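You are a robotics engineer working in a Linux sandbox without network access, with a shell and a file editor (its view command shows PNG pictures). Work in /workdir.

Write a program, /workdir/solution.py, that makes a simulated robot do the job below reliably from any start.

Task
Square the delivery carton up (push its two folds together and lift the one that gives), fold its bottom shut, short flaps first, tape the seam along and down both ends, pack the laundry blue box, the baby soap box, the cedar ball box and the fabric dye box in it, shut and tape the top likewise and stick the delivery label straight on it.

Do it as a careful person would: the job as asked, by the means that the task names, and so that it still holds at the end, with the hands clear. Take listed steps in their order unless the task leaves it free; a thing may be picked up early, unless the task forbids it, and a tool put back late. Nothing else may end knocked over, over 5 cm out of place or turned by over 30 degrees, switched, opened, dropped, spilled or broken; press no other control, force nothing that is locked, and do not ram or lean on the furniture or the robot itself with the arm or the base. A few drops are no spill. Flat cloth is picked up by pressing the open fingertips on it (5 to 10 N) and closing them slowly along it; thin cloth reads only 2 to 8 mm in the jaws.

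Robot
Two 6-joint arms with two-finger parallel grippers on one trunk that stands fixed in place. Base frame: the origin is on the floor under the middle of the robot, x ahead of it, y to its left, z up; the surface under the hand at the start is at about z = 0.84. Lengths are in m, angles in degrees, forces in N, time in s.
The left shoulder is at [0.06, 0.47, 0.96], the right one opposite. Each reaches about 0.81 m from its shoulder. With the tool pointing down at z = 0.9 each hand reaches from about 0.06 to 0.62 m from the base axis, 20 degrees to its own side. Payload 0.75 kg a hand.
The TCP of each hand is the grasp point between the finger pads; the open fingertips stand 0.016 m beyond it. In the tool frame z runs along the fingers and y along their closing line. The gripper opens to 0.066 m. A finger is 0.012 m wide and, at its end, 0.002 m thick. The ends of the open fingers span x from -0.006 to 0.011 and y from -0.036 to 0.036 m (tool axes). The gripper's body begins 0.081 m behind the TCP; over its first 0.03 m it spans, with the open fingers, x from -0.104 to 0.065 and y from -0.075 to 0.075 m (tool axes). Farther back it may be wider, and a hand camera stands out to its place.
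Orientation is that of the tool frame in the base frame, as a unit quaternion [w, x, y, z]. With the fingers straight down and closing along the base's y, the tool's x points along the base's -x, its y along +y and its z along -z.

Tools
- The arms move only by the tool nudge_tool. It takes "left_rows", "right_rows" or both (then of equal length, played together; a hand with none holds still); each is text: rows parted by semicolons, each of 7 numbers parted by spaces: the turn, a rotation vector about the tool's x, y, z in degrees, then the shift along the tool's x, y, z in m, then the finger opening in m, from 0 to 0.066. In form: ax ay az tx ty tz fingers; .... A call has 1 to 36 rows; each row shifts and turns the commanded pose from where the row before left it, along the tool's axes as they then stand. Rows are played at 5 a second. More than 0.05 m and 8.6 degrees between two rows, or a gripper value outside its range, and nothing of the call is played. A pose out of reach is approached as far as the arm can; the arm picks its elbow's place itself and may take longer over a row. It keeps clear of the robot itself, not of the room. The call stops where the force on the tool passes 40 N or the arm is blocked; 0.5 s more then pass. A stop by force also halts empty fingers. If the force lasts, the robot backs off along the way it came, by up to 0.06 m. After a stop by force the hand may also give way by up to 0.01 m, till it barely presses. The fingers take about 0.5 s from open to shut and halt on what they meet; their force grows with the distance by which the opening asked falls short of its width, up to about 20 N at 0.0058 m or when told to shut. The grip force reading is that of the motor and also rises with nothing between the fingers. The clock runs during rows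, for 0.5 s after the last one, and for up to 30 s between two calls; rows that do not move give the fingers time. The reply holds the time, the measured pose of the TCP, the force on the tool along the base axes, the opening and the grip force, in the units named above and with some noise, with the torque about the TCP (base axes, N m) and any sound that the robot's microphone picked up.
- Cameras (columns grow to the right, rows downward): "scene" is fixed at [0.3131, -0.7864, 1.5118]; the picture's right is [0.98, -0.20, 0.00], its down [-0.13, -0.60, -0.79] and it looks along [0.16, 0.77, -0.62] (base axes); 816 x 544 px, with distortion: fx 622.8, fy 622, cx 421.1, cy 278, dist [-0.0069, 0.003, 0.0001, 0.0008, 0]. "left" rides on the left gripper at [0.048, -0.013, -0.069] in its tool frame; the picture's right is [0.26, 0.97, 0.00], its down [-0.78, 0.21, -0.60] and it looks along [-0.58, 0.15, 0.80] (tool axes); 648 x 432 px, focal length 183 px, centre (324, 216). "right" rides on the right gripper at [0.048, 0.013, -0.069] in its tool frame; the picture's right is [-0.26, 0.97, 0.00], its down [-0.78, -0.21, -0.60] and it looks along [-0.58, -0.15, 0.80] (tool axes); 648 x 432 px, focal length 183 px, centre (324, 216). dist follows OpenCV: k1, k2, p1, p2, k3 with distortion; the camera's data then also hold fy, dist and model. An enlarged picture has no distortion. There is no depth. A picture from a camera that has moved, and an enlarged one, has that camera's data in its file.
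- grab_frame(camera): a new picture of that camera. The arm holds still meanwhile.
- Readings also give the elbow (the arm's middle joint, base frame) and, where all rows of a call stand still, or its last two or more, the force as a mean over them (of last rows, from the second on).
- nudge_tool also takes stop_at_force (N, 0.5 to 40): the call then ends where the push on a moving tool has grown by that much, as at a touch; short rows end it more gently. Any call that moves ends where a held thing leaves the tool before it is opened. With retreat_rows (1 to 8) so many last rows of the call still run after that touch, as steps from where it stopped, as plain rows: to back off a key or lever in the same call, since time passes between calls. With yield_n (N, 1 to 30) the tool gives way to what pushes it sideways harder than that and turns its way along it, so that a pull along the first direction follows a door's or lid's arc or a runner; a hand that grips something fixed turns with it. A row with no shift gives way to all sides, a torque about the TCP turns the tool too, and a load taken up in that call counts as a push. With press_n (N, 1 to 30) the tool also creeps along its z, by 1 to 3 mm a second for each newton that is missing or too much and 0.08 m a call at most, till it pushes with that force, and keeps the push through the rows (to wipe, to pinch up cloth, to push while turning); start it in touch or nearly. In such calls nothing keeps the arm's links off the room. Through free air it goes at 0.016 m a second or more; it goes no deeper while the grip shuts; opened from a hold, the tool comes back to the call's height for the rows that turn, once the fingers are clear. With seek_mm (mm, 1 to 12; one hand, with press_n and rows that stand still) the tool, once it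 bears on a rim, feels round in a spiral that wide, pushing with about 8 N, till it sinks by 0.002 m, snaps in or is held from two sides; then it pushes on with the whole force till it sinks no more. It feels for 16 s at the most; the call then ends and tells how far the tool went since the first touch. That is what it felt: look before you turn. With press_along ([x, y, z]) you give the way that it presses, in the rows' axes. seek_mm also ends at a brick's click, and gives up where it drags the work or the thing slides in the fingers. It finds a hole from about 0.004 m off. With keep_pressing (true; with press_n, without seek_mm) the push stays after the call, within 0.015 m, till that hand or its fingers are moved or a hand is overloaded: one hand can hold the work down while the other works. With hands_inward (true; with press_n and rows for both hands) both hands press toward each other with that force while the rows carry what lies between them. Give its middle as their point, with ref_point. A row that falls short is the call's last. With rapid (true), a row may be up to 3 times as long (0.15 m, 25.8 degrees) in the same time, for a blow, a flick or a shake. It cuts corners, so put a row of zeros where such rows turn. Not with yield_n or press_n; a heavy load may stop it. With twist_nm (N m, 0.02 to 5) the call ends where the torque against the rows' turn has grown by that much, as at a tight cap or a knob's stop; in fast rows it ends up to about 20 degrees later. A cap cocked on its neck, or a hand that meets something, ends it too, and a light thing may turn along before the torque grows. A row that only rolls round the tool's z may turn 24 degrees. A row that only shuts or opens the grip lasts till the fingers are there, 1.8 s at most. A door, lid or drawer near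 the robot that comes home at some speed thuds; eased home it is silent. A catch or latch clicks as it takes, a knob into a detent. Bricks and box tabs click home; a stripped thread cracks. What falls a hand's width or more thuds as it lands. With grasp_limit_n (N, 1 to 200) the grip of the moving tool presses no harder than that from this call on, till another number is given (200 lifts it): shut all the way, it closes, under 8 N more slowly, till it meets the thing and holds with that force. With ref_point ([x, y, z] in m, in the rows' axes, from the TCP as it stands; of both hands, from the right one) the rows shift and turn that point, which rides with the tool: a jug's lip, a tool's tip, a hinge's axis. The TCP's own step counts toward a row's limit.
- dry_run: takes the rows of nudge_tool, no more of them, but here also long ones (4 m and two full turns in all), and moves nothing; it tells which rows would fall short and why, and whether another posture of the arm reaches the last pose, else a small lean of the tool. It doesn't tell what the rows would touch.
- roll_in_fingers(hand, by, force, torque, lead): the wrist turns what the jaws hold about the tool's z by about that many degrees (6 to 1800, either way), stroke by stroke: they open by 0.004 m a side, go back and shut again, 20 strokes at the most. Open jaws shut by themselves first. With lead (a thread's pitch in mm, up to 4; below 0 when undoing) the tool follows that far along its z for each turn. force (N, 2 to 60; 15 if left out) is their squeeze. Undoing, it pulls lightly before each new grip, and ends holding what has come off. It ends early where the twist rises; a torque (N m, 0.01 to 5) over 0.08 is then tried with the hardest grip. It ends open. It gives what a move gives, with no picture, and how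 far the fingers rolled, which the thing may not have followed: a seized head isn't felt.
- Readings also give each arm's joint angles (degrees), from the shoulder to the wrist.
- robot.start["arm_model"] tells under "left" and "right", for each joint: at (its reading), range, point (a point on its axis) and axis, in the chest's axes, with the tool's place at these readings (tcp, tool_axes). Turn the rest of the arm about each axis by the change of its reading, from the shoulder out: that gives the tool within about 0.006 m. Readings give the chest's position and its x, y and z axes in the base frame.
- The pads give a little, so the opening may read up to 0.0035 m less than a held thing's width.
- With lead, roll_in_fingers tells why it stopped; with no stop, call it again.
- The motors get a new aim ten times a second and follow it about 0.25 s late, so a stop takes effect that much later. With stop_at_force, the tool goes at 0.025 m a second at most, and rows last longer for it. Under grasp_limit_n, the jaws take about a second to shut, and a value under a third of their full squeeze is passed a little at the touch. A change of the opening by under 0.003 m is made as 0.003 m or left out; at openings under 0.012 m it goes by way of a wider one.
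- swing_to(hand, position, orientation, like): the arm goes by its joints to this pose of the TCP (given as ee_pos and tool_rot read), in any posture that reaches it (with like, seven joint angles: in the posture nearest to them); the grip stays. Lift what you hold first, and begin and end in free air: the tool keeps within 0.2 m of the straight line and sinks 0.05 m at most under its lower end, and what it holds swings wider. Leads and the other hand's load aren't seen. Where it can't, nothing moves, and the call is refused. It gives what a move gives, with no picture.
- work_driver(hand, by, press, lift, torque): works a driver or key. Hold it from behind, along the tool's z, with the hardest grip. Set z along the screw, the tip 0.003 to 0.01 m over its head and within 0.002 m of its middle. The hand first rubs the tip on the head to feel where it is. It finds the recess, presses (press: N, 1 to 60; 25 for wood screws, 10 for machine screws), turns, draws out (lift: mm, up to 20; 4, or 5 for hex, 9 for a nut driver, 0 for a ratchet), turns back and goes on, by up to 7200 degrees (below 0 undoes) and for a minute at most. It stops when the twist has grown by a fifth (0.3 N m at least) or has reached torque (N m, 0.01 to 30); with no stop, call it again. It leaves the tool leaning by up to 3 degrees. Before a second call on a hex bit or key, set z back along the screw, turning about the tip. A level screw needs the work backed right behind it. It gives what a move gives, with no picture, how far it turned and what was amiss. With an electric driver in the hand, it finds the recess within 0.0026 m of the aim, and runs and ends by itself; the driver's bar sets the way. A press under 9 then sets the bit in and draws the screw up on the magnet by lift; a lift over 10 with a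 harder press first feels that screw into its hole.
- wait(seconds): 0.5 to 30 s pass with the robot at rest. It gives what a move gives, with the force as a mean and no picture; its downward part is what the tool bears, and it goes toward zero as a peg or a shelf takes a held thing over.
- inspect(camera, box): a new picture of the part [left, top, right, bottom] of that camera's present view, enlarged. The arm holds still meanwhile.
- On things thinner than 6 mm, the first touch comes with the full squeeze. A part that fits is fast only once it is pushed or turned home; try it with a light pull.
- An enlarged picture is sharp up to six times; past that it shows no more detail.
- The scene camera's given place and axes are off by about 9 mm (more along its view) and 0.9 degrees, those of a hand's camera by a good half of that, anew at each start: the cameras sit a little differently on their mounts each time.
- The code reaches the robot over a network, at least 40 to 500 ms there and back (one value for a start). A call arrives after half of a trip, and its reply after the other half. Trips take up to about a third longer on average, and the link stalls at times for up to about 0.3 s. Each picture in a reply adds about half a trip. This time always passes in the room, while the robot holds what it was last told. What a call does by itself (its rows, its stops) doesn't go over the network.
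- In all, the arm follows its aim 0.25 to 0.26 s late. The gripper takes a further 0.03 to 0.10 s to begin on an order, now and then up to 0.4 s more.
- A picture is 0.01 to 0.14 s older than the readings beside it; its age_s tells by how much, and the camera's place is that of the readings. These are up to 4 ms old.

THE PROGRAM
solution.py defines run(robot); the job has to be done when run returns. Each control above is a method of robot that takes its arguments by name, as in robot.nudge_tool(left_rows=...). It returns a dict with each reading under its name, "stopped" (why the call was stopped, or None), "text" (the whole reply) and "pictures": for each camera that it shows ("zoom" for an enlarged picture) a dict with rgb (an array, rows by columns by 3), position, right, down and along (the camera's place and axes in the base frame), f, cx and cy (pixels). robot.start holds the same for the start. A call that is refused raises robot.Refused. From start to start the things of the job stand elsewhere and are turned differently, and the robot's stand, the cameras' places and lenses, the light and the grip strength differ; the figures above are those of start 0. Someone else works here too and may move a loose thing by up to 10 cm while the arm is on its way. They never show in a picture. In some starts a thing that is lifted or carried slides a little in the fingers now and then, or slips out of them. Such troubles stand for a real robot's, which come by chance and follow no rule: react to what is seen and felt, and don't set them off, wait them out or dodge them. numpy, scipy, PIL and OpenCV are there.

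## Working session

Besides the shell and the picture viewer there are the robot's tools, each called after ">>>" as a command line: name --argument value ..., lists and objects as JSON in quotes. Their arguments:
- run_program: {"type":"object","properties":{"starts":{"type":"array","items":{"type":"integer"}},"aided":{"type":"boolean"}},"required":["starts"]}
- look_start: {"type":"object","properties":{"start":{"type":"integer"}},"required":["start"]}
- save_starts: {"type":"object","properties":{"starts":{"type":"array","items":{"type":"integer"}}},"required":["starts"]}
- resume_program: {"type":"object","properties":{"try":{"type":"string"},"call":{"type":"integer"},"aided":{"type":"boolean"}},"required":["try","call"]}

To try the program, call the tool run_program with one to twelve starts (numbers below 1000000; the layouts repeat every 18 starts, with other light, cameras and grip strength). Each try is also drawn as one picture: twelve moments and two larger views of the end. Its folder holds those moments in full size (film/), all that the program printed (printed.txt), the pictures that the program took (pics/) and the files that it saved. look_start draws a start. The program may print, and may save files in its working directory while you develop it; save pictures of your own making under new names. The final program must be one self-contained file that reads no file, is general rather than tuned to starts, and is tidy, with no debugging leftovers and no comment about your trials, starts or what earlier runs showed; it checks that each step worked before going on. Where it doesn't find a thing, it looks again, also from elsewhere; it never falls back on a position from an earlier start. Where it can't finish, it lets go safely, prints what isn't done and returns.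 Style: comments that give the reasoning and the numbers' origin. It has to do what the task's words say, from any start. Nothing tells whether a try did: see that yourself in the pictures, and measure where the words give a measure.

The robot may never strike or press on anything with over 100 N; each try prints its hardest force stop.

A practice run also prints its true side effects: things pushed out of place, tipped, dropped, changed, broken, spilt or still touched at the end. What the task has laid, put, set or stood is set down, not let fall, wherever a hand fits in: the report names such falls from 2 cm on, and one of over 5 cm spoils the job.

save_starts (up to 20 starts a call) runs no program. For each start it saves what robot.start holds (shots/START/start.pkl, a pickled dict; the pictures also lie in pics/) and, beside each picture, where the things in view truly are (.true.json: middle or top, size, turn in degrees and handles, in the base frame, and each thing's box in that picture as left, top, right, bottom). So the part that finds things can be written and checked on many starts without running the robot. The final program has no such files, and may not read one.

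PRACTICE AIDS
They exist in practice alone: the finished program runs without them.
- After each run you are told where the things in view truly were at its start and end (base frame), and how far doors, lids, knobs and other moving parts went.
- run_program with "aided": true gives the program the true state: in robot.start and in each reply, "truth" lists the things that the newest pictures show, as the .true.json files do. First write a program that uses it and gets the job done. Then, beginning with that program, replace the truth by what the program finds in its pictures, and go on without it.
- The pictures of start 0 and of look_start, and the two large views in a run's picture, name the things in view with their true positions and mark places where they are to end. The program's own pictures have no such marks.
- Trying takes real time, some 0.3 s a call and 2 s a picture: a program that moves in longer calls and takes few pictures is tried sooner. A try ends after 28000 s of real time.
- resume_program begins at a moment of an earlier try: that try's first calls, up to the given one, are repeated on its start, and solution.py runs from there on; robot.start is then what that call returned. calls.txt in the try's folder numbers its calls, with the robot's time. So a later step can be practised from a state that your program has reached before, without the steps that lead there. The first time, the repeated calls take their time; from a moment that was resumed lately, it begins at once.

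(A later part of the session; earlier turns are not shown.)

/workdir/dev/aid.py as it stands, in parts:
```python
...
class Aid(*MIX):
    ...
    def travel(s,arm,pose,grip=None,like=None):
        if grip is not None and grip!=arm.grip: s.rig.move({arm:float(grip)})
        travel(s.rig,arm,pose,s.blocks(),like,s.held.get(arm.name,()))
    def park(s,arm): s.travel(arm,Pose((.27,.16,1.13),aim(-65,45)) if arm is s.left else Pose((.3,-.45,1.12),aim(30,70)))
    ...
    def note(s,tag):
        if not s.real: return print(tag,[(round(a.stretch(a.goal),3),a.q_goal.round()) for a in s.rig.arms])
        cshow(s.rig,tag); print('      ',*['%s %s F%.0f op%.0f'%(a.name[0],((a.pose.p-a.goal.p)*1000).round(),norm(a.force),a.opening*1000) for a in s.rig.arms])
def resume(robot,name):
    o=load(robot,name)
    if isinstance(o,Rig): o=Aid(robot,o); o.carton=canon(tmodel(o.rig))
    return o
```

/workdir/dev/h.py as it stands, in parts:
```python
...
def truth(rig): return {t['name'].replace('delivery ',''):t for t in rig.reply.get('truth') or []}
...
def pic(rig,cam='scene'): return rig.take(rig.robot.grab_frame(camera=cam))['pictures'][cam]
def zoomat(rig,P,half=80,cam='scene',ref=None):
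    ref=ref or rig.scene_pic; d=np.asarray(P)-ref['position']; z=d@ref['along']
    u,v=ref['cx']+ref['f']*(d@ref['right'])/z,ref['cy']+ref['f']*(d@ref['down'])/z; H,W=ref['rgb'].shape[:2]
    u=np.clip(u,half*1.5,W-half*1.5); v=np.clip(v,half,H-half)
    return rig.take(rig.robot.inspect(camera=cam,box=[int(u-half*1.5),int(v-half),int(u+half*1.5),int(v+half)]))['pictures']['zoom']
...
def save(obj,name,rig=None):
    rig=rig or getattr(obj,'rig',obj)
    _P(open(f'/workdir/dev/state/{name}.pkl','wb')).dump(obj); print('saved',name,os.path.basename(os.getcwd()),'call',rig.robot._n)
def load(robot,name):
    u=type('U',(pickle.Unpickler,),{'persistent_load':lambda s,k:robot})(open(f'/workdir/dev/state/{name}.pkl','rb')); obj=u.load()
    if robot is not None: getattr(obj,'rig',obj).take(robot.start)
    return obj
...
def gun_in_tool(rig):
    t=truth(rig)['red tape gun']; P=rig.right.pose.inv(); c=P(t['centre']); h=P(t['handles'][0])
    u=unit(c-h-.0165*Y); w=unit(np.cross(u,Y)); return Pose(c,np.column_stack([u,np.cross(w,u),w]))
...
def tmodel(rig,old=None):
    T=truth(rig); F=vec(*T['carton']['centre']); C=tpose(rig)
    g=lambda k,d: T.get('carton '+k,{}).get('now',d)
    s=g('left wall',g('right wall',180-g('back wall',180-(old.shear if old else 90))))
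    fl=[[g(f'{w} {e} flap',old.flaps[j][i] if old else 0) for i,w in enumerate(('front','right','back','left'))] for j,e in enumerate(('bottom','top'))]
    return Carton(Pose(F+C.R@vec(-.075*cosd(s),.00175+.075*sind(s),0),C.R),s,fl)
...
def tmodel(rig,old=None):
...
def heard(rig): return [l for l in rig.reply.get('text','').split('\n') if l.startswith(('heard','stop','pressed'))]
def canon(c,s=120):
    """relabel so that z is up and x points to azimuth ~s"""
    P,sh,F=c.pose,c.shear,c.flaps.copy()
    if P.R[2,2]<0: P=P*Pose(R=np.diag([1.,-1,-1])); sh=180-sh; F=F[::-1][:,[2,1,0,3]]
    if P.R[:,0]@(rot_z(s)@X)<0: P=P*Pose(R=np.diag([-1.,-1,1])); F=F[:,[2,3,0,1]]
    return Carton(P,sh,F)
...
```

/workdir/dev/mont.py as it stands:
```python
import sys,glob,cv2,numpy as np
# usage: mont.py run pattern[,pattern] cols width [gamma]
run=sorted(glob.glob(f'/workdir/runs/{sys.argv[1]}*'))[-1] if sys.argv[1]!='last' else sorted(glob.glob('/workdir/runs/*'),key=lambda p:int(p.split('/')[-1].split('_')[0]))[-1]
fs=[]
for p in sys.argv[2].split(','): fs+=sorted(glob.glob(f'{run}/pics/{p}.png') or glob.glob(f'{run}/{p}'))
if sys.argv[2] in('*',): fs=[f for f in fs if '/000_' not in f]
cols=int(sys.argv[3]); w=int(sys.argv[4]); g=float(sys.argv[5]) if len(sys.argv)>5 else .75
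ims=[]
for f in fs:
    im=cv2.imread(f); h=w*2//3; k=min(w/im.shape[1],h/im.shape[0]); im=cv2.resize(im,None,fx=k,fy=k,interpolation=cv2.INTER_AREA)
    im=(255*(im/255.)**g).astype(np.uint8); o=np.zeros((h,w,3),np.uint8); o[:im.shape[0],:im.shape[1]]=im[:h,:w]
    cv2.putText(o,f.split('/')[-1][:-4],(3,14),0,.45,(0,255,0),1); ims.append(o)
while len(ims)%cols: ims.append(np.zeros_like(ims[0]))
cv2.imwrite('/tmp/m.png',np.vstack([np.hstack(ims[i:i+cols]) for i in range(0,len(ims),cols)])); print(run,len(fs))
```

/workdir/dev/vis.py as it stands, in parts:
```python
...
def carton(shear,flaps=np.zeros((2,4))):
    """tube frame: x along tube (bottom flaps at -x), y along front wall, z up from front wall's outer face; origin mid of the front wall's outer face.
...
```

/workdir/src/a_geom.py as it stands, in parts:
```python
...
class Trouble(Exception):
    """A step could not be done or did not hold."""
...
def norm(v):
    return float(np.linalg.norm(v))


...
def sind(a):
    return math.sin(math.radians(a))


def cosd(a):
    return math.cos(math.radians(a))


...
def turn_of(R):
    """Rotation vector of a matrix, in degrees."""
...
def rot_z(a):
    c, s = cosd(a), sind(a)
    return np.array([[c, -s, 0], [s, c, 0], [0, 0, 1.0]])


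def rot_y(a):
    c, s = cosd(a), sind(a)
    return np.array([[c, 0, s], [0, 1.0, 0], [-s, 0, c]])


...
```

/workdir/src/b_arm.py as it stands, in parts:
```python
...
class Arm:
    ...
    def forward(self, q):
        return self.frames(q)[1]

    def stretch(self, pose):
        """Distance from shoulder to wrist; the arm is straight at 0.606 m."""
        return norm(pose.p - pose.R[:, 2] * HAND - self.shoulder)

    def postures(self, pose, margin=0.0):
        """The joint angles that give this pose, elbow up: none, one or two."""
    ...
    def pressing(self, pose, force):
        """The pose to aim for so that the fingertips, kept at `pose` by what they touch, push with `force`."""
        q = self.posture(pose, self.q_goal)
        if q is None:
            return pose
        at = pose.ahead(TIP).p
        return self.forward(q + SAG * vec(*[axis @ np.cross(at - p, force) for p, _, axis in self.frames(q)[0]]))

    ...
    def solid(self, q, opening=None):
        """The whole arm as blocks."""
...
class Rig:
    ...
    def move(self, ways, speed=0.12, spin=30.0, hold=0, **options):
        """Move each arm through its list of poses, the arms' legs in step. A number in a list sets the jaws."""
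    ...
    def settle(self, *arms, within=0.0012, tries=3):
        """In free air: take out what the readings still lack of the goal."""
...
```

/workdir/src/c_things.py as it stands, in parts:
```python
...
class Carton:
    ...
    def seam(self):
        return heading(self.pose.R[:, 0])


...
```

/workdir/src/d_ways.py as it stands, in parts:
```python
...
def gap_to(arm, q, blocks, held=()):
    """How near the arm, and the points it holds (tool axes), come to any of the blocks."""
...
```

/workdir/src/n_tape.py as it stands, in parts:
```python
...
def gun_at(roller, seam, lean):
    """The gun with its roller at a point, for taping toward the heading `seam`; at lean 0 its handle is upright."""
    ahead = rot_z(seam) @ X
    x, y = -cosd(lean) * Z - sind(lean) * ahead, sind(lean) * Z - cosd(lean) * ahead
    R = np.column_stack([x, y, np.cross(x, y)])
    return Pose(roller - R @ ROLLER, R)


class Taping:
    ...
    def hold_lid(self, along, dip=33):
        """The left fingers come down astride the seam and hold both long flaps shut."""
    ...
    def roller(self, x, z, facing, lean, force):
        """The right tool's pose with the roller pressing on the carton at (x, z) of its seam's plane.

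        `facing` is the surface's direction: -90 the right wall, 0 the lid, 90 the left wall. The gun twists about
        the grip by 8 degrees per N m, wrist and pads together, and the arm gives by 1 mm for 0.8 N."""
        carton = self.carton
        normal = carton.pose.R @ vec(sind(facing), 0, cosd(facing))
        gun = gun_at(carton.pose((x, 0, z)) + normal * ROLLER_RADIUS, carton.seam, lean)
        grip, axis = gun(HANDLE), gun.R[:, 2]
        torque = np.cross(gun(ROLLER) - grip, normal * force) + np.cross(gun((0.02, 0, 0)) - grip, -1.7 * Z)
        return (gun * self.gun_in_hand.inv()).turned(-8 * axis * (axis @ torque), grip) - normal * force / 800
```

```bash
cd /workdir; cat > /tmp/t1.py <<'E'
import sys; sys.path.insert(0,'/workdir/dev')
from aid import *
j=load(None,'ready'); g=j.rig; L,R=g.arms; G=gun_in_tool(g); print(G.p,G.R)
import n_tape
def mism(C,s,x,lean):
    ro=vec(*C)+rot_z(s)@X*x+Z*ROLLER_RADIUS
    P=n_tape.gun_at(ro,s,lean)*G.inv()
    w=P.p-P.R[:,2]*HAND-R.shoulder
    upper=norm(UPPER_ARM); c=(w@w-upper**2-FOREARM**2)/(2*upper*FOREARM)
    if abs(c)>1: return None
    bend,crank=math.acos(c),math.atan2(UPPER_ARM[0],UPPER_ARM[2])
    le=math.atan2(math.hypot(w[0],w[1]),w[2])-math.atan2(FOREARM*math.sin(bend),upper+FOREARM*c)
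    arm=np.degrees([math.atan2(w[1],w[0]),le-crank,bend+crank]); M=(rot_z(arm[0])@rot_y(arm[1]+arm[2])).T@P.R
    return np.degrees(np.arcsin(M[:2,2]))
for name,(dx,dy) in dict(l0=(0,0),l2=(.05,.05),l3=(0,.1),l4=(.1,-.05),l14=(.05,-.05)).items():
  for lid in (1.019,.945):
    for s in (120,):
      C=(.372+dx,-.18+min(dy,0.02),lid); out=[]
      for lean in (-10,5,18,30,45,60):
        xs=np.linspace(-.35,.2,111); m=np.array([mism(C,s,x,lean) if mism(C,s,x,lean) is not None else (99,99) for x in xs]); k=np.argmin(np.abs(m[:,1]))
        out.append('%d:x=%.0f m=%.0f'%(lean,xs[k]*1000,m[k,0]))
      print(name,lid,s,' | '.join(out))
E
python3 /tmp/t1.py
```

```text
[-0.076  0.022 -0.031] [[-0.982  0.042 -0.185]
 [ 0.043  0.999  0.   ]
 [ 0.184 -0.008 -0.983]]
l0 1.019 120 -10:x=-10 m=12 | 5:x=-85 m=14 | 18:x=-155 m=13 | 30:x=-215 m=9 | 45:x=-280 m=1 | 60:x=-335 m=-10
l0 0.945 120 -10:x=-10 m=-3 | 5:x=-85 m=-0 | 18:x=-155 m=-2 | 30:x=-215 m=-5 | 45:x=-280 m=-14 | 60:x=-335 m=-26
l2 1.019 120 -10:x=0 m=11 | 5:x=-80 m=14 | 18:x=-150 m=12 | 30:x=-210 m=9 | 45:x=-280 m=1 | 60:x=-335 m=-10
l2 0.945 120 -10:x=0 m=-3 | 5:x=-80 m=-0 | 18:x=-150 m=-2 | 30:x=-210 m=-5 | 45:x=-280 m=-13 | 60:x=-335 m=-24
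l3 1.019 120 -10:x=-25 m=11 | 5:x=-105 m=14 | 18:x=-175 m=13 | 30:x=-235 m=9 | 45:x=-300 m=1 | 60:x=-350 m=-10
l3 0.945 120 -10:x=-25 m=-3 | 5:x=-105 m=-0 | 18:x=-175 m=-2 | 30:x=-235 m=-6 | 45:x=-300 m=-14 | 60:x=-350 m=-26
l4 1.019 120 -10:x=85 m=11 | 5:x=5 m=14 | 18:x=-65 m=13 | 30:x=-125 m=9 | 45:x=-195 m=1 | 60:x=-250 m=-10
l4 0.945 120 -10:x=85 m=-3 | 5:x=5 m=-0 | 18:x=-65 m=-2 | 30:x=-125 m=-5 | 45:x=-195 m=-13 | 60:x=-250 m=-24
l14 1.019 120 -10:x=60 m=11 | 5:x=-20 m=14 | 18:x=-85 m=12 | 30:x=-150 m=9 | 45:x=-215 m=1 | 60:x=-270 m=-10
l14 0.945 120 -10:x=60 m=-3 | 5:x=-20 m=-1 | 18:x=-85 m=-2 | 30:x=-150 m=-6 | 45:x=-215 m=-14 | 60:x=-270 m=-26
```

```bash
cd /workdir; cat >> src/n_tape.py <<'E'

    def over_the_top(self, start, end):
        """Poses from one call of `roller` to another, across the place where the wrist is straight.

        Keeping the gun upright there would spin the forearm into its stop. So the forearm's roll goes evenly from
        the one value to the other, and the gun may lean sideways meanwhile; its roller stays where it should be."""
        right, ahead = self.right, self.carton.pose.R[:, 0]
        first, last = (min(right.postures(self.roller(*end_)), key=lambda q: abs(q[3] - 90), default=None)
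                       for end_ in (start, end))
        if first is None or last is None:
            raise Trouble('the gun cannot be brought round the first edge')
        point, poses = self.gun_in_hand(ROLLER), []
        for share in np.linspace(0, 1, 2 + int((end[3] - start[3]) / 7)):
            wanted, q = self.roller(*(vec(*start) + share * (vec(*end) - start))), first + share * (last - first)

            def miss(change):
                pose = right.forward(q + np.insert(change, 3, 0))
                spin = turn_of(pose.R @ wanted.R.T)
                return [*(pose(point) - wanted(point)) * 1000, spin[2], spin @ np.cross(Z, ahead)]

            poses.append(right.forward(q + np.insert(least_squares(miss, np.zeros(5)).x, 3, 0)))
        return poses
E
cat > solution.py <<'E'
import sys; sys.path.insert(0,'/workdir/dev')
from aid import *
def run(robot):
    j=resume(robot,'ready'); g=j.rig; L,R=g.arms; T=j.roller
    G=j.gun_in_hand=gun_in_tool(g); j.carton=canon(tmodel(g)); C0=j.carton.pose
    def look(tag):
        c=canon(tmodel(g)); Gn=gun_in_tool(g) if 'red tape gun' in truth(g) else G; ro=c.pose.inv()((R.pose*Gn)(ROLLER))-vec(0,0,LID); d=C0.inv()*c.pose
        print(tag,'dC',(d.p*1000).round(),turn_of(d.R).round(),'roller',(ro*1000).round(),'gun',turn_of(Gn.R@G.R.T).round(),c.flaps[1,::2].round(),'st%.3f'%R.stretch(R.goal),R.q[3:].round(),R.q_goal[3:].round(),[h[7:] for h in heard(g)])
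    g.move({R:T(-END-.015,LID-.062,-90,-48,0)},speed=.05); look('near')
    g.move({R:T(-END,LID-.062,-90,-48,5)},speed=.03); look('on')
    for z in (-.03,-.005): g.move({R:T(-END,LID+z,-90,-48,5)},speed=.04); look(f'wall {z}')
    a=(-END,LID,-70,-35,0); b=(-END,LID,-15,32,0)
    g.move({R:T(*a)},speed=.06); look('a')
    W=j.over_the_top(a,b); print([round(turn_of(p.R@T(*(vec(*a)+(vec(*b)-a)*k/(len(W)-1))).R.T)@C0.R[:,0]) for k,p in enumerate(W)])
    g.move({R:W},speed=.3,spin=41); look('b')
    g.move({R:T(-END+.003,LID,0,32,5)},speed=.06); look('top0')
    for x in (-.08,-.05): g.move({R:T(x,LID,0,30,5)},speed=.05); look(f'top {x}')
    g.move({L:[L.pose+.0*Z,L.pose.ahead(-.05)+.04*Z]},speed=.06); look('left off')
    j.park(L); pic(g,'left'); save(j,'half')
    for x,lam in ((.05,42),(END,55)): g.move({R:T(x,LID,0,lam,5)},speed=.05); look(f'top {x}')
    save(j,'end')
    for n,lam in ((0,68),(30,72),(60,78),(90,85)): g.move({R:T(END,LID,n,lam,3)},speed=.05); look(f'corner {n}')
    for z in (-.02,-.04,-.062): g.move({R:T(END,LID+z,90,85,3)},speed=.03); look(f'wall {z}')
    pic(g,'left'); zoomat(g,C0((0,0,0)),110)
E
python3 dev/dry.py -v
```

```text
near dC [0. 0. 0.] [0. 0. 0.] roller [-175.    5.  -53.] gun [-1. -1. -6.] [90. 90.] st0.413 [101.  57. 113.] [101.  57. 113.] []
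on dC [0. 0. 0.] [0. 0. 0.] roller [-175.    5.  -54.] gun [ -2.  -1. -11.] [90. 90.] st0.399 [104.  57. 115.] [104.  57. 115.] []
wall -0.03 dC [0. 0. 0.] [0. 0. 0.] roller [-175.    5.  -54.] gun [ -2.  -1. -11.] [90. 90.] st0.411 [100.  55. 122.] [100.  55. 122.] []
wall -0.005 dC [0. 0. 0.] [0. 0. 0.] roller [-175.    5.  -54.] gun [ -2.  -1. -11.] [90. 90.] st0.422 [ 97.  55. 128.] [ 97.  55. 128.] []
a dC [0. 0. 0.] [0. 0. 0.] roller [-175.    5.  -53.] gun [ 1. -1.  7.] [90. 90.] st0.429 [ 88.  48. 123.] [ 88.  48. 123.] []
[0, -3, -6, -9, -11, -12, -12, -11, -8, -5, 0]
b dC [0. 0. 0.] [0. 0. 0.] roller [-183.    2.  -67.] gun [11. -3. 69.] [90. 90.] st0.397 [118. -17.  34.] [118. -17.  34.] []
top0 dC [0. 0. 0.] [0. 0. 0.] roller [-182.    2.  -65.] gun [11. -2. 66.] [90. 90.] st0.394 [115. -17.  40.] [115. -17.  40.] []
top -0.08 dC [0. 0. 0.] [0. 0. 0.] roller [-182.    2.  -65.] gun [11. -2. 65.] [90. 90.] st0.400 [112. -21.  45.] [112. -21.  45.] []
top -0.05 dC [0. 0. 0.] [0. 0. 0.] roller [-182.    2.  -65.] gun [11. -2. 65.] [90. 90.] st0.407 [107. -26.  50.] [107. -26.  50.] []
left off dC [0. 0. 0.] [0. 0. 0.] roller [-182.    2.  -65.] gun [11. -2. 65.] [90. 90.] st0.407 [107. -26.  50.] [107. -26.  50.] []
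top 0.05 dC [0. 0. 0.] [0. 0. 0.] roller [-184.    1.  -68.] gun [12. -3. 74.] [90. 90.] st0.449 [ 97. -49.  55.] [ 97. -49.  55.] []
top 0.1135 dC [0. 0. 0.] [0. 0. 0.] roller [-187.   -2.  -72.] gun [10. -6. 84.] [90. 90.] st0.497 [ 94. -61.  47.] [ 94. -61.  47.] []
corner 0 dC [0. 0. 0.] [0. 0. 0.] roller [-272.   -9. -129.] gun [-113. -120.   38.] [90. 90.] st0.503 [ 90. -65.  39.] [ 90. -65.  39.] []
corner 30 dC [0. 0. 0.] [0. 0. 0.] roller [-275.   -2. -130.] gun [-114. -129.   29.] [90. 90.] st0.507 [ 88. -66.  36.] [ 88. -66.  36.] []
corner 60 dC [0. 0. 0.] [0. 0. 0.] roller [-278.    1. -130.] gun [-108. -138.   25.] [90. 90.] st0.509 [ 86. -68.  32.] [ 86. -68.  32.] []
corner 90 dC [0. 0. 0.] [0. 0. 0.] roller [-282.    2. -131.] gun [ -99. -146.   21.] [90. 90.] st0.508 [ 83. -70.  28.] [ 83. -70.  28.] []
wall -0.02 dC [0. 0. 0.] [0. 0. 0.] roller [-282.    2. -131.] gun [ -99. -146.   21.] [90. 90.] st0.504 [ 82. -70.  31.] [ 82. -70.  31.] []
wall -0.04 dC [0. 0. 0.] [0. 0. 0.] roller [-282.    2. -131.] gun [ -99. -146.   21.] [90. 90.] st0.501 [ 81. -71.  34.] [ 81. -71.  34.] []
wall -0.062 dC [0. 0. 0.] [0. 0. 0.] roller [-282.    2. -131.] gun [ -99. -146.   21.] [90. 90.] st0.498 [ 80. -71.  37.] [ 80. -71.  37.] []
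dry ok
```

>>> resume_program --try "061_start0" --call 123 --aided true

```text
start 0: the program ran to its end; ended at 272 s after 23 calls; force stops 0; side effects: pc gun is still touched; pc gun does not stay where it was left; picture: runs/063_start0/film.png
truly, at the start (base frame, m): laundry blue box middle [0.439, 0.193, 0.869], turned -89.0 degrees; delivery carton inside top [0.4, -0.115, 0.918], turned -90.0 degrees; baby soap box middle [0.442, 0.083, 0.868], turned -89.0 degrees; cedar ball box middle [0.354, 0.191, 0.87], turned -89.0 degrees; fabric dye box middle [0.357, 0.081, 0.867], turned -89.0 degrees; delivery label middle [0.566, 0.141, 0.926], turned -89.0 degrees; delivery carton left bottom flap middle [0.36, -0.08, 0.848], turned to 0.0 degrees (shut 90.0, open 0.0); goods board middle [0.486, 0.139, 0.845], turned -89.0 degrees; delivery carton front bottom flap middle [0.356, -0.115, 0.842], turned to 0.0 degrees (shut 90.0, open 0.0); delivery carton left wall middle [0.445, -0.08, 0.848], turned to 2.0 degrees (shut 90.0, open 0.0); delivery carton back bottom flap middle [0.356, -0.265, 0.851], turned to 0.0 degrees (shut 90.0, open 0.0); label feeder middle [0.592, 0.142, 0.888], turned -89.0 degrees; delivery carton right bottom flap middle [0.36, -0.3, 0.844], turned to -0.0 degrees (shut 90.0, open 0.0); delivery carton back wall middle [0.445, -0.265, 0.851], turned to 178.0 degrees (shut 90.0, open 0.0); delivery carton left top flap middle [0.53, -0.08, 0.848], turned to 0.0 degrees (shut 90.0, open 0.0); delivery carton front top flap middle [0.534, -0.115, 0.842], turned to 0.0 degrees (shut 90.0, open 0.0)
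truly, at the end (base frame, m): delivery carton middle [0.442, -0.151, 0.966], turned 124.0 degrees; laundry blue box middle [0.439, 0.193, 0.869], turned -89.0 degrees; delivery carton inside top [0.379, -0.194, 1.011], turned 124.0 degrees; baby soap box middle [0.442, 0.084, 0.868], turned -88.0 degrees; cedar ball box middle [0.354, 0.191, 0.87], turned -89.0 degrees; fabric dye box middle [0.357, 0.081, 0.867], turned -89.0 degrees; delivery label middle [0.566, 0.141, 0.926], turned -89.0 degrees; red tape gun middle [0.228, 0.028, 1.012], turned -57.0 degrees; delivery carton right wall middle [0.315, -0.098, 0.966], turned to 87.7 degrees (shut 90.0, open 0.0); delivery carton right top flap middle [0.315, -0.098, 0.882], turned to -0.0 degrees (shut 90.0, open 0.0); delivery carton right bottom flap middle [0.335, -0.131, 1.013], turned to 90.2 degrees (shut 90.0, open 0.0); goods board middle [0.486, 0.139, 0.845], turned -89.0 degrees; delivery carton front bottom flap middle [0.411, -0.172, 1.017], turned to 90.3 degrees (shut 90.0, open 0.0); delivery carton back bottom flap middle [0.343, -0.21, 1.017], turned to 90.2 degrees (shut 90.0, open 0.0); delivery carton back wall middle [0.311, -0.231, 0.966], turned to 92.3 degrees (shut 90.0, open 0.0); delivery carton front top flap middle [0.442, -0.151, 0.878], turned to 0.6 degrees (shut 90.0, open 0.0)
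truly, parts that move: delivery carton left bottom flap turns from 90 (shut) to 0 (open) degrees: 0 at the start, 0 to 90.2 on the way, 90.1 at the end; delivery carton front bottom flap turns from 90 (shut) to 0 (open) degrees: 0 at the start, 0 to 90.3 on the way, 90.3 at the end; delivery carton left wall turns from 90 (shut) to 0 (open) degrees: 2 at the start, 2 to 87.7 on the way, 87.7 at the end; delivery carton back bottom flap turns from 90 (shut) to 0 (open) degrees: 0 at the start, 0 to 90.3 on the way, 90.2 at the end; delivery carton right bottom flap turns from 90 (shut) to 0 (open) degrees: -0 at the start, -0 to 90.2 on the way, 90.2 at the end; delivery carton back wall turns from 90 (shut) to 0 (open) degrees: 178 at the start, 92.3 to 178 on the way, 92.3 at the end; delivery carton left top flap turns from 90 (shut) to 0 (open) degrees: 0 at the start, 0 to 0 on the way, 0 at the end; delivery carton front top flap turns from 90 (shut) to 0 (open) degrees: 0 at the start, 0 to 0.6 on the way, 0.6 at the end
 56. 115.] []
wall -0.03 dC [-0. -0. -0.] [ 0.  0. -0.] roller [-127.   -0.  -35.] gun [-0.  0. -2.] [90. 90.] st0.415 [100.  55. 117.] [100.  55. 122.] ['rip']
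wall -0.005 dC [-0. -0.  0.] [ 0.  0. -0.] roller [-127.   -3.  -10.] gun [-0.  0. -1.] [90. 90.] st0.425 [ 97.  54. 123.] [ 96.  55. 127.] ['rip']
a dC [-0. -0. -0.] [ 0.  0. -0.] roller [-126.   -2.    2.] gun [0. 0. 0.] [90. 90.] st0.433 [ 88.  48. 122.] [ 88.  48. 122.] []
[0, -3, -7, -9, -11, -12, -13, -11, -9, -5, 0]
b dC [-0. -0. -0.] [ 0.  0. -0.] roller [-114.   -3.   14.] gun [0. 0. 1.] [90. 90.] st0.401 [118. -17.  32.] [118. -17.  32.] []
top0 dC [-0. -0.  0.] [ 0.  0. -0.] roller [-107.   -3.   14.] gun [ 0. -0.  0.] [90. 90.] st0.398 [115. -17.  36.] [116. -17.  38.] ['rip']
top -0.08 dC [-0. -0.  0.] [ 0. -0. -0.] roller [-79.  -6.  14.] gun [-0.  0. -0.] [90. 90.] st0.404 [112. -21.  41.] [113. -21.  43.] ['rip']
top -0.05 dC [-0. -0.  0.] [ 0.  0. -0.] roller [-47.  -5.  14.] gun [0. 0. 0.] [90. 90.] st0.410 [107. -27.  48.] [108. -27.  49.] ['rip']
left off dC [-0. -0.  0.] [ 0.  0. -0.] roller [-48.  -4.  14.] gun [-0. -0. -0.] [90. 90.] st0.410 [106. -27.  48.] [108. -27.  49.] []
saved half 063_start0 call 13
top 0.05 dC [-0. -1.  0.] [-0.  0. -0.] roller [55. -6. 14.] gun [-0. -0. -0.] [90. 90.] st0.453 [ 95. -50.  51.] [ 97. -49.  53.] ['rip, rip, rip']
top 0.1135 dC [16.  2. 10.] [-1.  7.  0.] roller [96. -9. 15.] gun [-0. -0. -2.] [90. 90.] st0.500 [ 93. -61.  43.] [ 95. -60.  46.] ['rip, rip']
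saved end 063_start0 call 15
corner 0 dC [11.  1.  8.] [-1.  5. -0.] roller [102.  -8.  14.] gun [-0.  0. -1.] [90. 90.] st0.507 [ 89. -65.  36.] [ 90. -65.  37.] []
corner 30 dC [13.  2.  8.] [-1.  6. -0.] roller [102.  -9.  14.] gun [-0.  0. -1.] [90. 90.] st0.510 [ 88. -66.  33.] [ 89. -66.  34.] []
corner 60 dC [-3. -1.  0.] [-0. -0. -0.] roller [132.  -0. -10.] gun [ 0. -1.  2.] [90. 90.] st0.512 [ 86. -67.  32.] [ 86. -68.  30.] []
corner 90 dC [-3. -1.  0.] [-0. -0. -0.] roller [128.   2. -11.] gun [ 0. -1.  2.] [90. 90.] st0.511 [ 83. -69.  28.] [ 83. -70.  26.] []
wall -0.02 dC [-3. -1.  0.] [-0. -0. -0.] roller [129.  -0. -27.] gun [ 0. -0.  2.] [90. 90.] st0.507 [ 82. -70.  30.] [ 82. -70.  29.] []
wall -0.04 dC [-3. -1.  0.] [-0. -0. -0.] roller [129.   4. -47.] gun [ 0. -1.  2.] [90. 90.] st0.504 [ 81. -70.  33.] [ 81. -70.  32.] []
wall -0.062 dC [-3. -1.  0.] [-0. -0. -0.] roller [130.   3. -70.] gun [ 0. -1.  2.] [90. 90.] st0.502 [ 80. -71.  36.] [ 80. -71.  35.] []
```

```bash
cd /workdir
python3 - <<'E'
s=open('/workdir/src/n_tape.py').read()
s=s.replace("carton.pose((x, 0, z)) + normal","carton.pose((x, self.aside, z)) + normal")
s+='''
    def roll(self, *stations, speed=0.05):
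        """Move the roller through stations, steering by the joints' readings so that it stays over the seam."""
        for station in stations:
            self.rig.move({self.right: self.roller(*station)}, speed=speed)
            self.aside -= 0.7 * (self.carton.pose.inv() * self.right.pose * self.gun_in_hand)(ROLLER)[1]
            self.look(station)

    def tape_seam(self):
        carton, rig, left, right = self.carton, self.rig, self.left, self.right
        tail = LID - 0.062
        self.aside = 0.0
        self.hold_lid(0.06)
        self.travel(right, self.roller(-END - 0.04, tail + 0.01, -90, -48, 0), like=vec(0, 0, 90, 90, 60, 110))
        self.roll((-END - 0.012, tail, -90, -48, 0), (-END - 0.006, tail, -90, -48, 0))
        self.roll(*[(-END, z, -90, -48, 5) for z in (tail, LID - 0.035, LID - 0.004)], speed=0.04)
        start, end = (-END, LID, -70, -35, 0), (-END, LID + 0.001, -15, 32, 0)
        rig.move({right: self.roller(*start)}, speed=0.06)
        rig.move({right: self.over_the_top(start, end)}, speed=0.3, spin=41)
        self.roll(end, *[(x, LID, 0, 30, 5) for x in (-END, -0.085, -0.05, -0.015)])
        # The tape holds the flaps now. The left hand makes way and holds the carton beside the tape,
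        # because the tape's pull would tip it over.
        beside = tip(carton.pose((0.06, -0.057, LID + 0.003)), aim(carton.seam - 220, 35))
        rig.move({left: [left.pose + 0.025 * Z, (beside + 0.025 * Z, 0.0)]}, speed=0.08)
        rig.settle(left)
        rig.move({left: [beside, left.pressing(beside, -14 * Z)]}, speed=0.05)
        self.roll(*[(x, LID, 0, lean, 5) for x, lean in ((0.03, 36), (0.07, 44), (END - 0.004, 52))])
        self.roll((END, LID, 10, 68, 2), (END, LID, 45, 80, 0), (END, LID, 80, 85, 0))
        self.roll(*[(END, z, 90, 85, 5) for z in (LID - 0.003, LID - 0.03, tail)], speed=0.03)
        self.roll((END + 0.085, tail + 0.01, 90, 80, 0), speed=0.08)
        rig.move({left: [beside + 0.03 * Z, beside.ahead(-0.05) + 0.06 * Z]})
        carton.flaps[TOP] = 90
'''
open('/workdir/src/n_tape.py','w').write(s)
s=open('/workdir/dev/aid.py').read()
s=s.replace("def resume(","""    def look(s,tag):
        g=s.rig; R=s.right
        if not s.real: return print(tag,[(round(a.stretch(a.goal),3),a.q_goal.round()) for a in s.rig.arms],'gap %.0f'%(1000*gap_to(R,R.q,s.left.solid(s.left.q),s.held['right'])))
        G=s.gun_in_hand; c=canon(tmodel(g)); Gn=gun_in_tool(g) if 'red tape gun' in truth(g) else G; ro=c.pose.inv()((R.pose*Gn)(ROLLER))-vec(0,0,LID); d=s.carton.pose.inv()*c.pose
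        print('%.0f %.0f'%(tag[0]*1000,(tag[1]-LID)*1000),'dC',(d.p*1000).round().astype(int),turn_of(d.R).round().astype(int),'ro',(ro*1000).round().astype(int),'tw%.0f'%turn_of(Gn.R@G.R.T)[2],'as%.0f'%(s.aside*1000),*[h[7:] for h in heard(g)])
def resume(""")
open('/workdir/dev/aid.py','w').write(s)
E
cat > solution.py <<'E'
import sys; sys.path.insert(0,'/workdir/dev')
from aid import *
def run(robot):
    j=resume(robot,'ready'); g=j.rig; L,R=g.arms
    G=j.gun_in_hand=gun_in_tool(g); j.carton=canon(tmodel(g)); C0=j.carton.pose
    g.move({L:L.pose+.06*Z}); j.carton.flaps[TOP]=54,90,54,90
    j.tape_seam(); j.note('taped'); save(j,'taped')
    j.travel(L,tip(C0((END+.06,-.1,LID+.06)),aim(-100,45,150))); pic(g,'left')
    zoomat(g,C0((0,0,0)),110)
E
python3 dev/dry.py -v
```

```text
(-0.1255, -0.009749999999999995, -90, -48, 0) [(0.523, array([-69.,  32.,  72.,  25.,  26., -30.])), (0.411, array([-13.,  13., 106., 101.,  57., 113.]))] gap 60
(-0.11950000000000001, -0.009749999999999995, -90, -48, 0) [(0.523, array([-69.,  32.,  72.,  25.,  26., -30.])), (0.407, array([-13.,  12., 107., 102.,  56., 112.]))] gap 60
(-0.1135, -0.009749999999999995, -90, -48, 5) [(0.523, array([-69.,  32.,  72.,  25.,  26., -30.])), (0.399, array([-12.,  11., 109., 104.,  57., 115.]))] gap 60
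(-0.1135, 0.01725, -90, -48, 5) [(0.523, array([-69.,  32.,  72.,  25.,  26., -30.])), (0.409, array([-12.,   8., 106., 100.,  55., 121.]))] gap 60
(-0.1135, 0.04825, -90, -48, 5) [(0.523, array([-69.,  32.,  72.,  25.,  26., -30.])), (0.422, array([-12.,   6., 103.,  97.,  55., 128.]))] gap 60
(-0.1135, 0.053250000000000006, -15, 32, 0) [(0.523, array([-69.,  32.,  72.,  25.,  26., -30.])), (0.398, array([ 43., -17., 109., 118., -17.,  33.]))] gap 60
(-0.1135, 0.052250000000000005, 0, 30, 5) [(0.523, array([-69.,  32.,  72.,  25.,  26., -30.])), (0.396, array([ 42., -18., 110., 122., -15.,  34.]))] gap 60
(-0.085, 0.052250000000000005, 0, 30, 5) [(0.523, array([-69.,  32.,  72.,  25.,  26., -30.])), (0.399, array([ 48., -17., 109., 113., -20.,  44.]))] gap 53
(-0.05, 0.052250000000000005, 0, 30, 5) [(0.523, array([-69.,  32.,  72.,  25.,  26., -30.])), (0.407, array([ 55., -15., 107., 107., -26.,  50.]))] gap 32
(-0.015, 0.052250000000000005, 0, 30, 5) [(0.523, array([-69.,  32.,  72.,  25.,  26., -30.])), (0.417, array([ 61., -12., 104., 104., -33.,  54.]))] gap 23
(0.03, 0.052250000000000005, 0, 36, 5) [(0.561, array([-49.,  40.,  56., -47.,  54.,  64.])), (0.436, array([ 72.,  -5.,  99.,  99., -43.,  56.]))] gap 16
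(0.07, 0.052250000000000005, 0, 44, 5) [(0.561, array([-49.,  40.,  56., -47.,  54.,  64.])), (0.462, array([ 80.,   4.,  92.,  96., -52.,  54.]))] gap 14
(0.1095, 0.052250000000000005, 0, 52, 5) [(0.561, array([-49.,  40.,  56., -47.,  54.,  64.])), (0.492, array([ 86.,  14.,  83.,  95., -59.,  49.]))] gap 9
(0.1135, 0.052250000000000005, 10, 68, 2) [(0.561, array([-49.,  40.,  56., -47.,  54.,  64.])), (0.505, array([ 90.,  24.,  78.,  90., -65.,  37.]))] gap 5
(0.1135, 0.052250000000000005, 45, 80, 0) [(0.561, array([-49.,  40.,  56., -47.,  54.,  64.])), (0.511, array([ 92.,  31.,  76.,  86., -68.,  29.]))] gap 9
(0.1135, 0.052250000000000005, 80, 85, 0) [(0.561, array([-49.,  40.,  56., -47.,  54.,  64.])), (0.511, array([ 92.,  34.,  76.,  84., -70.,  28.]))] gap 9
(0.1135, 0.04925, 90, 85, 5) [(0.561, array([-49.,  40.,  56., -47.,  54.,  64.])), (0.505, array([ 92.,  33.,  78.,  83., -70.,  28.]))] gap 11
(0.1135, 0.022250000000000006, 90, 85, 5) [(0.561, array([-49.,  40.,  56., -47.,  54.,  64.])), (0.5, array([ 92.,  36.,  80.,  81., -70.,  32.]))] gap 11
(0.1135, -0.009749999999999995, 90, 85, 5) [(0.561, array([-49.,  40.,  56., -47.,  54.,  64.])), (0.496, array([ 92.,  39.,  81.,  80., -71.,  36.]))] gap 9
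(0.1985, 0.0002500000000000054, 90, 80, 0) [(0.561, array([-49.,  40.,  56., -47.,  54.,  64.])), (0.573, array([ 96.,  52.,  49.,  89., -73.,  23.]))] gap 39
taped [(0.573, array([-46.,  32.,  49., -44.,  65.,  57.])), (0.573, array([ 96.,  52.,  49.,  89., -73.,  23.]))]
dry ok
```

```bash
cd /workdir; python3 - <<'E'
s=open('/workdir/src/n_tape.py').read()
s=s.replace("beside = tip(carton.pose((0.06, -0.057, LID + 0.003)), aim(carton.seam - 220, 35))","beside = tip(carton.pose((0.075, -0.06, LID + 0.003)), aim(carton.seam - 228, 33))")
s=s.replace("        self.roll((END + 0.085, tail + 0.01, 90, 80, 0), speed=0.08)\n","        rig.move({right: self.roller(END, tail, 90, 85, 0) + carton.pose.R @ vec(0.055, 0.07, 0)}, speed=0.08)\n        self.look((0, 0))\n")
open('/workdir/src/n_tape.py','w').write(s)
E
python3 dev/dry.py -v | tail -12 | cut -c1-230
```

```text
(0.03, 0.052250000000000005, 0, 36, 5) [(0.561, array([-47.,  41.,  55., -53.,  61.,  74.])), (0.436, array([ 72.,  -5.,  99.,  99., -43.,  56.]))] gap 27
(0.07, 0.052250000000000005, 0, 44, 5) [(0.561, array([-47.,  41.,  55., -53.,  61.,  74.])), (0.462, array([ 80.,   4.,  92.,  96., -52.,  54.]))] gap 20
(0.1095, 0.052250000000000005, 0, 52, 5) [(0.561, array([-47.,  41.,  55., -53.,  61.,  74.])), (0.492, array([ 86.,  14.,  83.,  95., -59.,  49.]))] gap 17
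(0.1135, 0.052250000000000005, 10, 68, 2) [(0.561, array([-47.,  41.,  55., -53.,  61.,  74.])), (0.505, array([ 90.,  24.,  78.,  90., -65.,  37.]))] gap 19
(0.1135, 0.052250000000000005, 45, 80, 0) [(0.561, array([-47.,  41.,  55., -53.,  61.,  74.])), (0.511, array([ 92.,  31.,  76.,  86., -68.,  29.]))] gap 23
(0.1135, 0.052250000000000005, 80, 85, 0) [(0.561, array([-47.,  41.,  55., -53.,  61.,  74.])), (0.511, array([ 92.,  34.,  76.,  84., -70.,  28.]))] gap 23
(0.1135, 0.04925, 90, 85, 5) [(0.561, array([-47.,  41.,  55., -53.,  61.,  74.])), (0.505, array([ 92.,  33.,  78.,  83., -70.,  28.]))] gap 21
(0.1135, 0.022250000000000006, 90, 85, 5) [(0.561, array([-47.,  41.,  55., -53.,  61.,  74.])), (0.5, array([ 92.,  36.,  80.,  81., -70.,  32.]))] gap 21
(0.1135, -0.009749999999999995, 90, 85, 5) [(0.561, array([-47.,  41.,  55., -53.,  61.,  74.])), (0.496, array([ 92.,  39.,  81.,  80., -71.,  36.]))] gap 23
(0, 0) [(0.561, array([-47.,  41.,  55., -53.,  61.,  74.])), (0.519, array([102.,  43.,  73.,  86., -79.,  33.]))] gap 60
taped [(0.577, array([-43.,  34.,  47., -51.,  72.,  65.])), (0.519, array([102.,  43.,  73.,  86., -79.,  33.]))]
dry ok
```

>>> resume_program --try "061_start0" --call 123 --aided true

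```text
start 0: the program ran to its end; ended at 295 s after 35 calls; force stops 0; side effects: pc gun is still touched; picture: runs/064_start0/film.png
truly, at the start (base frame, m): laundry blue box middle [0.439, 0.193, 0.869], turned -89.0 degrees; delivery carton inside top [0.4, -0.115, 0.918], turned -90.0 degrees; baby soap box middle [0.442, 0.083, 0.868], turned -89.0 degrees; cedar ball box middle [0.354, 0.191, 0.87], turned -89.0 degrees; fabric dye box middle [0.357, 0.081, 0.867], turned -89.0 degrees; delivery label middle [0.566, 0.141, 0.926], turned -89.0 degrees; delivery carton left bottom flap middle [0.36, -0.08, 0.848], turned to 0.0 degrees (shut 90.0, open 0.0); goods board middle [0.486, 0.139, 0.845], turned -89.0 degrees; delivery carton front bottom flap middle [0.356, -0.115, 0.842], turned to 0.0 degrees (shut 90.0, open 0.0); delivery carton left wall middle [0.445, -0.08, 0.848], turned to 2.0 degrees (shut 90.0, open 0.0); delivery carton back bottom flap middle [0.356, -0.265, 0.851], turned to 0.0 degrees (shut 90.0, open 0.0); label feeder middle [0.592, 0.142, 0.888], turned -89.0 degrees; delivery carton right bottom flap middle [0.36, -0.3, 0.844], turned to -0.0 degrees (shut 90.0, open 0.0); delivery carton back wall middle [0.445, -0.265, 0.851], turned to 178.0 degrees (shut 90.0, open 0.0); delivery carton left top flap middle [0.53, -0.08, 0.848], turned to 0.0 degrees (shut 90.0, open 0.0); delivery carton front top flap middle [0.534, -0.115, 0.842], turned to 0.0 degrees (shut 90.0, open 0.0)
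truly, at the end (base frame, m): delivery carton middle [0.44, -0.149, 0.966], turned 124.0 degrees; laundry blue box middle [0.439, 0.193, 0.869], turned -89.0 degrees; delivery carton inside top [0.377, -0.192, 1.011], turned 124.0 degrees; baby soap box middle [0.442, 0.084, 0.868], turned -88.0 degrees; cedar ball box middle [0.354, 0.191, 0.87], turned -89.0 degrees; fabric dye box middle [0.357, 0.081, 0.867], turned -89.0 degrees; delivery label middle [0.566, 0.141, 0.926], turned -89.0 degrees; red tape gun middle [0.135, 0.038, 1.012], turned -58.0 degrees; delivery carton right bottom flap middle [0.332, -0.129, 1.013], turned to 90.0 degrees (shut 90.0, open 0.0); delivery carton right wall middle [0.312, -0.097, 0.966], turned to 87.5 degrees (shut 90.0, open 0.0); delivery carton front bottom flap middle [0.408, -0.17, 1.017], turned to 90.3 degrees (shut 90.0, open 0.0); delivery carton back bottom flap middle [0.341, -0.208, 1.017], turned to 90.1 degrees (shut 90.0, open 0.0); delivery carton right top flap middle [0.312, -0.097, 0.882], turned to -0.0 degrees (shut 90.0, open 0.0); delivery carton front top flap middle [0.44, -0.149, 0.878], turned to 0.6 degrees (shut 90.0, open 0.0); delivery carton back wall middle [0.309, -0.23, 0.966], turned to 92.5 degrees (shut 90.0, open 0.0); delivery carton left bottom flap middle [0.417, -0.249, 1.013], turned to 90.0 degrees (shut 90.0, open 0.0)
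truly, parts that move: delivery carton left bottom flap turns from 90 (shut) to 0 (open) degrees: 0 at the start, 0 to 90.2 on the way, 90 at the end; delivery carton front bottom flap turns from 90 (shut) to 0 (open) degrees: 0 at the start, 0 to 90.3 on the way, 90.3 at the end; delivery carton left wall turns from 90 (shut) to 0 (open) degrees: 2 at the start, 2 to 87.7 on the way, 87.5 at the end; delivery carton back bottom flap turns from 90 (shut) to 0 (open) degrees: 0 at the start, 0 to 90.3 on the way, 90.1 at the end; delivery carton right bottom flap turns from 90 (shut) to 0 (open) degrees: -0 at the start, -0 to 90.3 on the way, 90 at the end; delivery carton back wall turns from 90 (shut) to 0 (open) degrees: 178 at the start, 92.3 to 178 on the way, 92.5 at the end; delivery carton left top flap turns from 90 (shut) to 0 (open) degrees: 0 at the start, 0 to 0 on the way, 0 at the end; delivery carton front top flap turns from 90 (shut) to 0 (open) degrees: 0 at the start, 0 to 0.6 on the way, 0.6 at the end
-126 -62 dC [0 0 0] [0 0 0] ro [-138    0  -62] tw1 as-1
-120 -62 dC [0 0 0] [0 0 0] ro [-132   -3  -64] tw0 as-0
-114 -62 dC [1 0 1] [0 1 0] ro [-128   -2  -64] tw-1 as-0
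-114 -35 dC [1 0 1] [0 1 0] ro [-128   -2  -39] tw-1 as0 rip
-114 -4 dC [1 0 1] [0 1 0] ro [-127   -5   -4] tw-1 as1 rip
-114 1 dC [0 0 0] [0 0 0] ro [-113   -4   13] tw1 as1
-114 0 dC [0 0 0] [0 0 0] ro [-111   -2   13] tw0 as3 rip
-85 0 dC [0 0 0] [0 0 0] ro [-83   0  13] tw-0 as2 rip
-50 0 dC [0 0 0] [0 0 0] ro [-48  -3  14] tw-0 as2 rip
-15 0 dC [0 0 0] [0 0 0] ro [-11  -1  13] tw0 as3 rip
30 0 dC [0 0 0] [0 0 0] ro [36  1 14] tw0 as2 rip, rip
70 0 dC [0 0 0] [0 0 0] ro [76 -3 13] tw0 as4 rip
110 0 dC [0 0 0] [0 0 0] ro [136   1 -13] tw2 as2 rip
114 0 dC [0 0 0] [0 0 0] ro [132   2 -11] tw2 as-1
114 0 dC [0 0 0] [0 0 0] ro [130  -2  -4] tw3 as-1
114 0 dC [0 0 0] [0 0 0] ro [135  -2 -11] tw2 as-0
114 -3 dC [0 0 0] [0 0 0] ro [126  -2 -10] tw3 as1
114 -30 dC [0 0 0] [0 0 0] ro [126   0 -36] tw2 as1
114 -62 dC [0 0 0] [0 0 0] ro [126   4 -68] tw3 as-0
0 -52 dC [0 0 0] [0 0 0] ro [189  72 -74] tw2 as-0 snap
taped n=33 C=[ 0.375 -0.189  0.966] s=124.1 tilt=0 sh=92 up=[90 90 90 90.] dn=[-2  1  1 -0.]
       l [ 2. -1.  1.] F7 op0 r [-2. -1. -1.] F17 op14
saved taped 064_start0 call 33
```

```bash
cd /workdir; cat runs/064_start0/printed.txt | cut -c1-150 | head -14; python3 dev/mont.py last '*' 2 700 .7
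```

```text
-126 -62 dC [0 0 0] [0 0 0] ro [-138    0  -62] tw1 as-1
-120 -62 dC [0 0 0] [0 0 0] ro [-132   -3  -64] tw0 as-0
-114 -62 dC [1 0 1] [0 1 0] ro [-128   -2  -64] tw-1 as-0
-114 -35 dC [1 0 1] [0 1 0] ro [-128   -2  -39] tw-1 as0 rip
-114 -4 dC [1 0 1] [0 1 0] ro [-127   -5   -4] tw-1 as1 rip
-114 1 dC [0 0 0] [0 0 0] ro [-113   -4   13] tw1 as1
-114 0 dC [0 0 0] [0 0 0] ro [-111   -2   13] tw0 as3 rip
-85 0 dC [0 0 0] [0 0 0] ro [-83   0  13] tw-0 as2 rip
-50 0 dC [0 0 0] [0 0 0] ro [-48  -3  14] tw-0 as2 rip
-15 0 dC [0 0 0] [0 0 0] ro [-11  -1  13] tw0 as3 rip
30 0 dC [0 0 0] [0 0 0] ro [36  1 14] tw0 as2 rip, rip
70 0 dC [0 0 0] [0 0 0] ro [76 -3 13] tw0 as4 rip
110 0 dC [0 0 0] [0 0 0] ro [136   1 -13] tw2 as2 rip
114 0 dC [0 0 0] [0 0 0] ro [132   2 -11] tw2 as-1
/workdir/runs/064_start0 3
```

View /tmp/m.png

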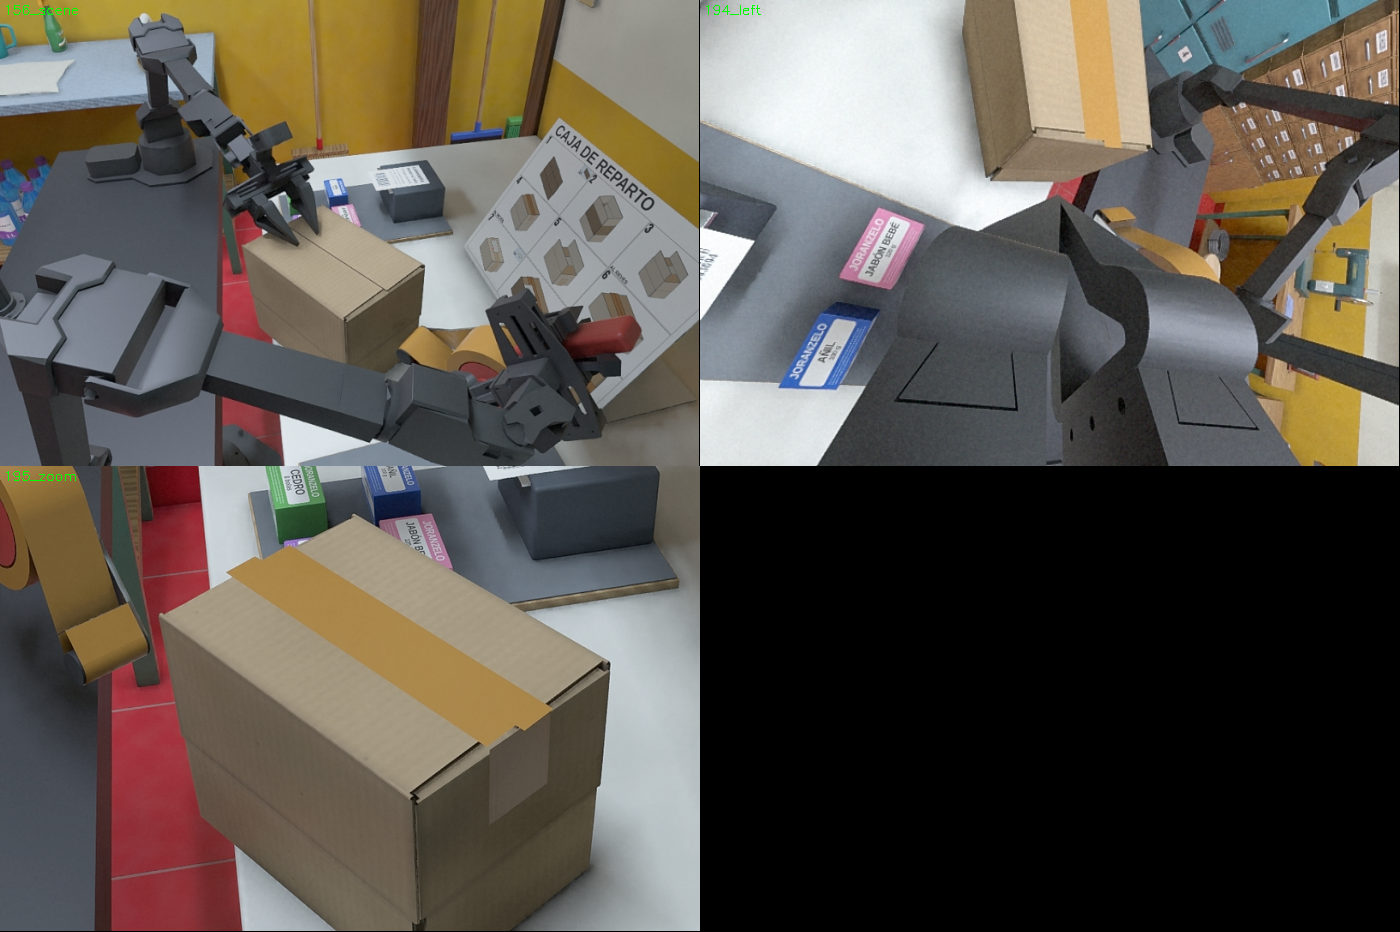

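```bash
cd /workdir; python3 - <<'E'
s=open('/workdir/src/n_tape.py').read()
a=s.index("    def roll(self"); b=s.index("    def tape_seam")
s=s[:a]+'''    def roll(self, *stations, speed=0.05):
        """Move the roller through stations, steering by the joints' readings so that it stays over the seam.

        The force readings are all friction. How hard the roller presses shows in how far the soft arm is held
        back; at the first station it goes deeper till that is right, and it keeps correcting from there."""
        right = self.right
        for index, (x, z, facing, lean, force) in enumerate(stations):
            normal = self.carton.pose.R @ vec(sind(facing), 0, cosd(facing))
            for _ in range(5 if index == 0 else 1):
                self.rig.move({right: self.roller(x, z, facing, lean, force) - normal * self.deeper}, speed=speed)
                is_at, sent_to = ((pose * self.gun_in_hand)(ROLLER) for pose in (right.pose, right.goal))
                self.aside -= 0.7 * self.carton.pose.inv()(is_at)[1]
                lever = norm(np.cross(right.pose.R.T @ (is_at - right.pose.p), right.pose.R.T @ normal)[2:])
                lacking = force * (1 / 800 + math.radians(4.9) * lever ** 2) - (is_at - sent_to) @ normal
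                self.deeper = np.clip(self.deeper + 0.8 * lacking, -0.012, 0.02) if force else 0.0
                self.look((x, z, lacking))
                if not force or abs(lacking) < 0.002:
                    break

'''+s[b:]
s=s.replace("self.aside = 0.0","self.aside = self.deeper = 0.0")
s=s.replace("self.roll(end, *[(x","self.roll(end)\n        self.roll(*[(x")
s=s.replace("((0.03, 36), (0.07, 44), (END - 0.004, 52))","((0.03, 34), (0.07, 38), (END - 0.007, 42))")
s=s.replace("self.roll((END, LID, 10, 68, 2), (END, LID, 45, 80, 0), (END, LID, 80, 85, 0))","self.roll((END, LID + 0.003, 15, 55, 0), (END + 0.004, LID + 0.003, 55, 75, 0), (END + 0.004, LID, 90, 85, 0))")
s=s.replace("for z in (LID - 0.003, LID - 0.03, tail)]","for z in (LID - 0.006, LID - 0.03, tail)]")
open('/workdir/src/n_tape.py','w').write(s)
s=open('/workdir/dev/aid.py').read()
s=s.replace("'as%.0f'%(s.aside*1000)","'as%.0f lack%.0f deep%.0f'%(s.aside*1000,tag[-1]*1000,s.deeper*1000),'g',((Gn.p-G.p)*1000).round().astype(int)")
open('/workdir/dev/aid.py','w').write(s)
E
python3 dev/dry.py
```

```text
dry ok
```

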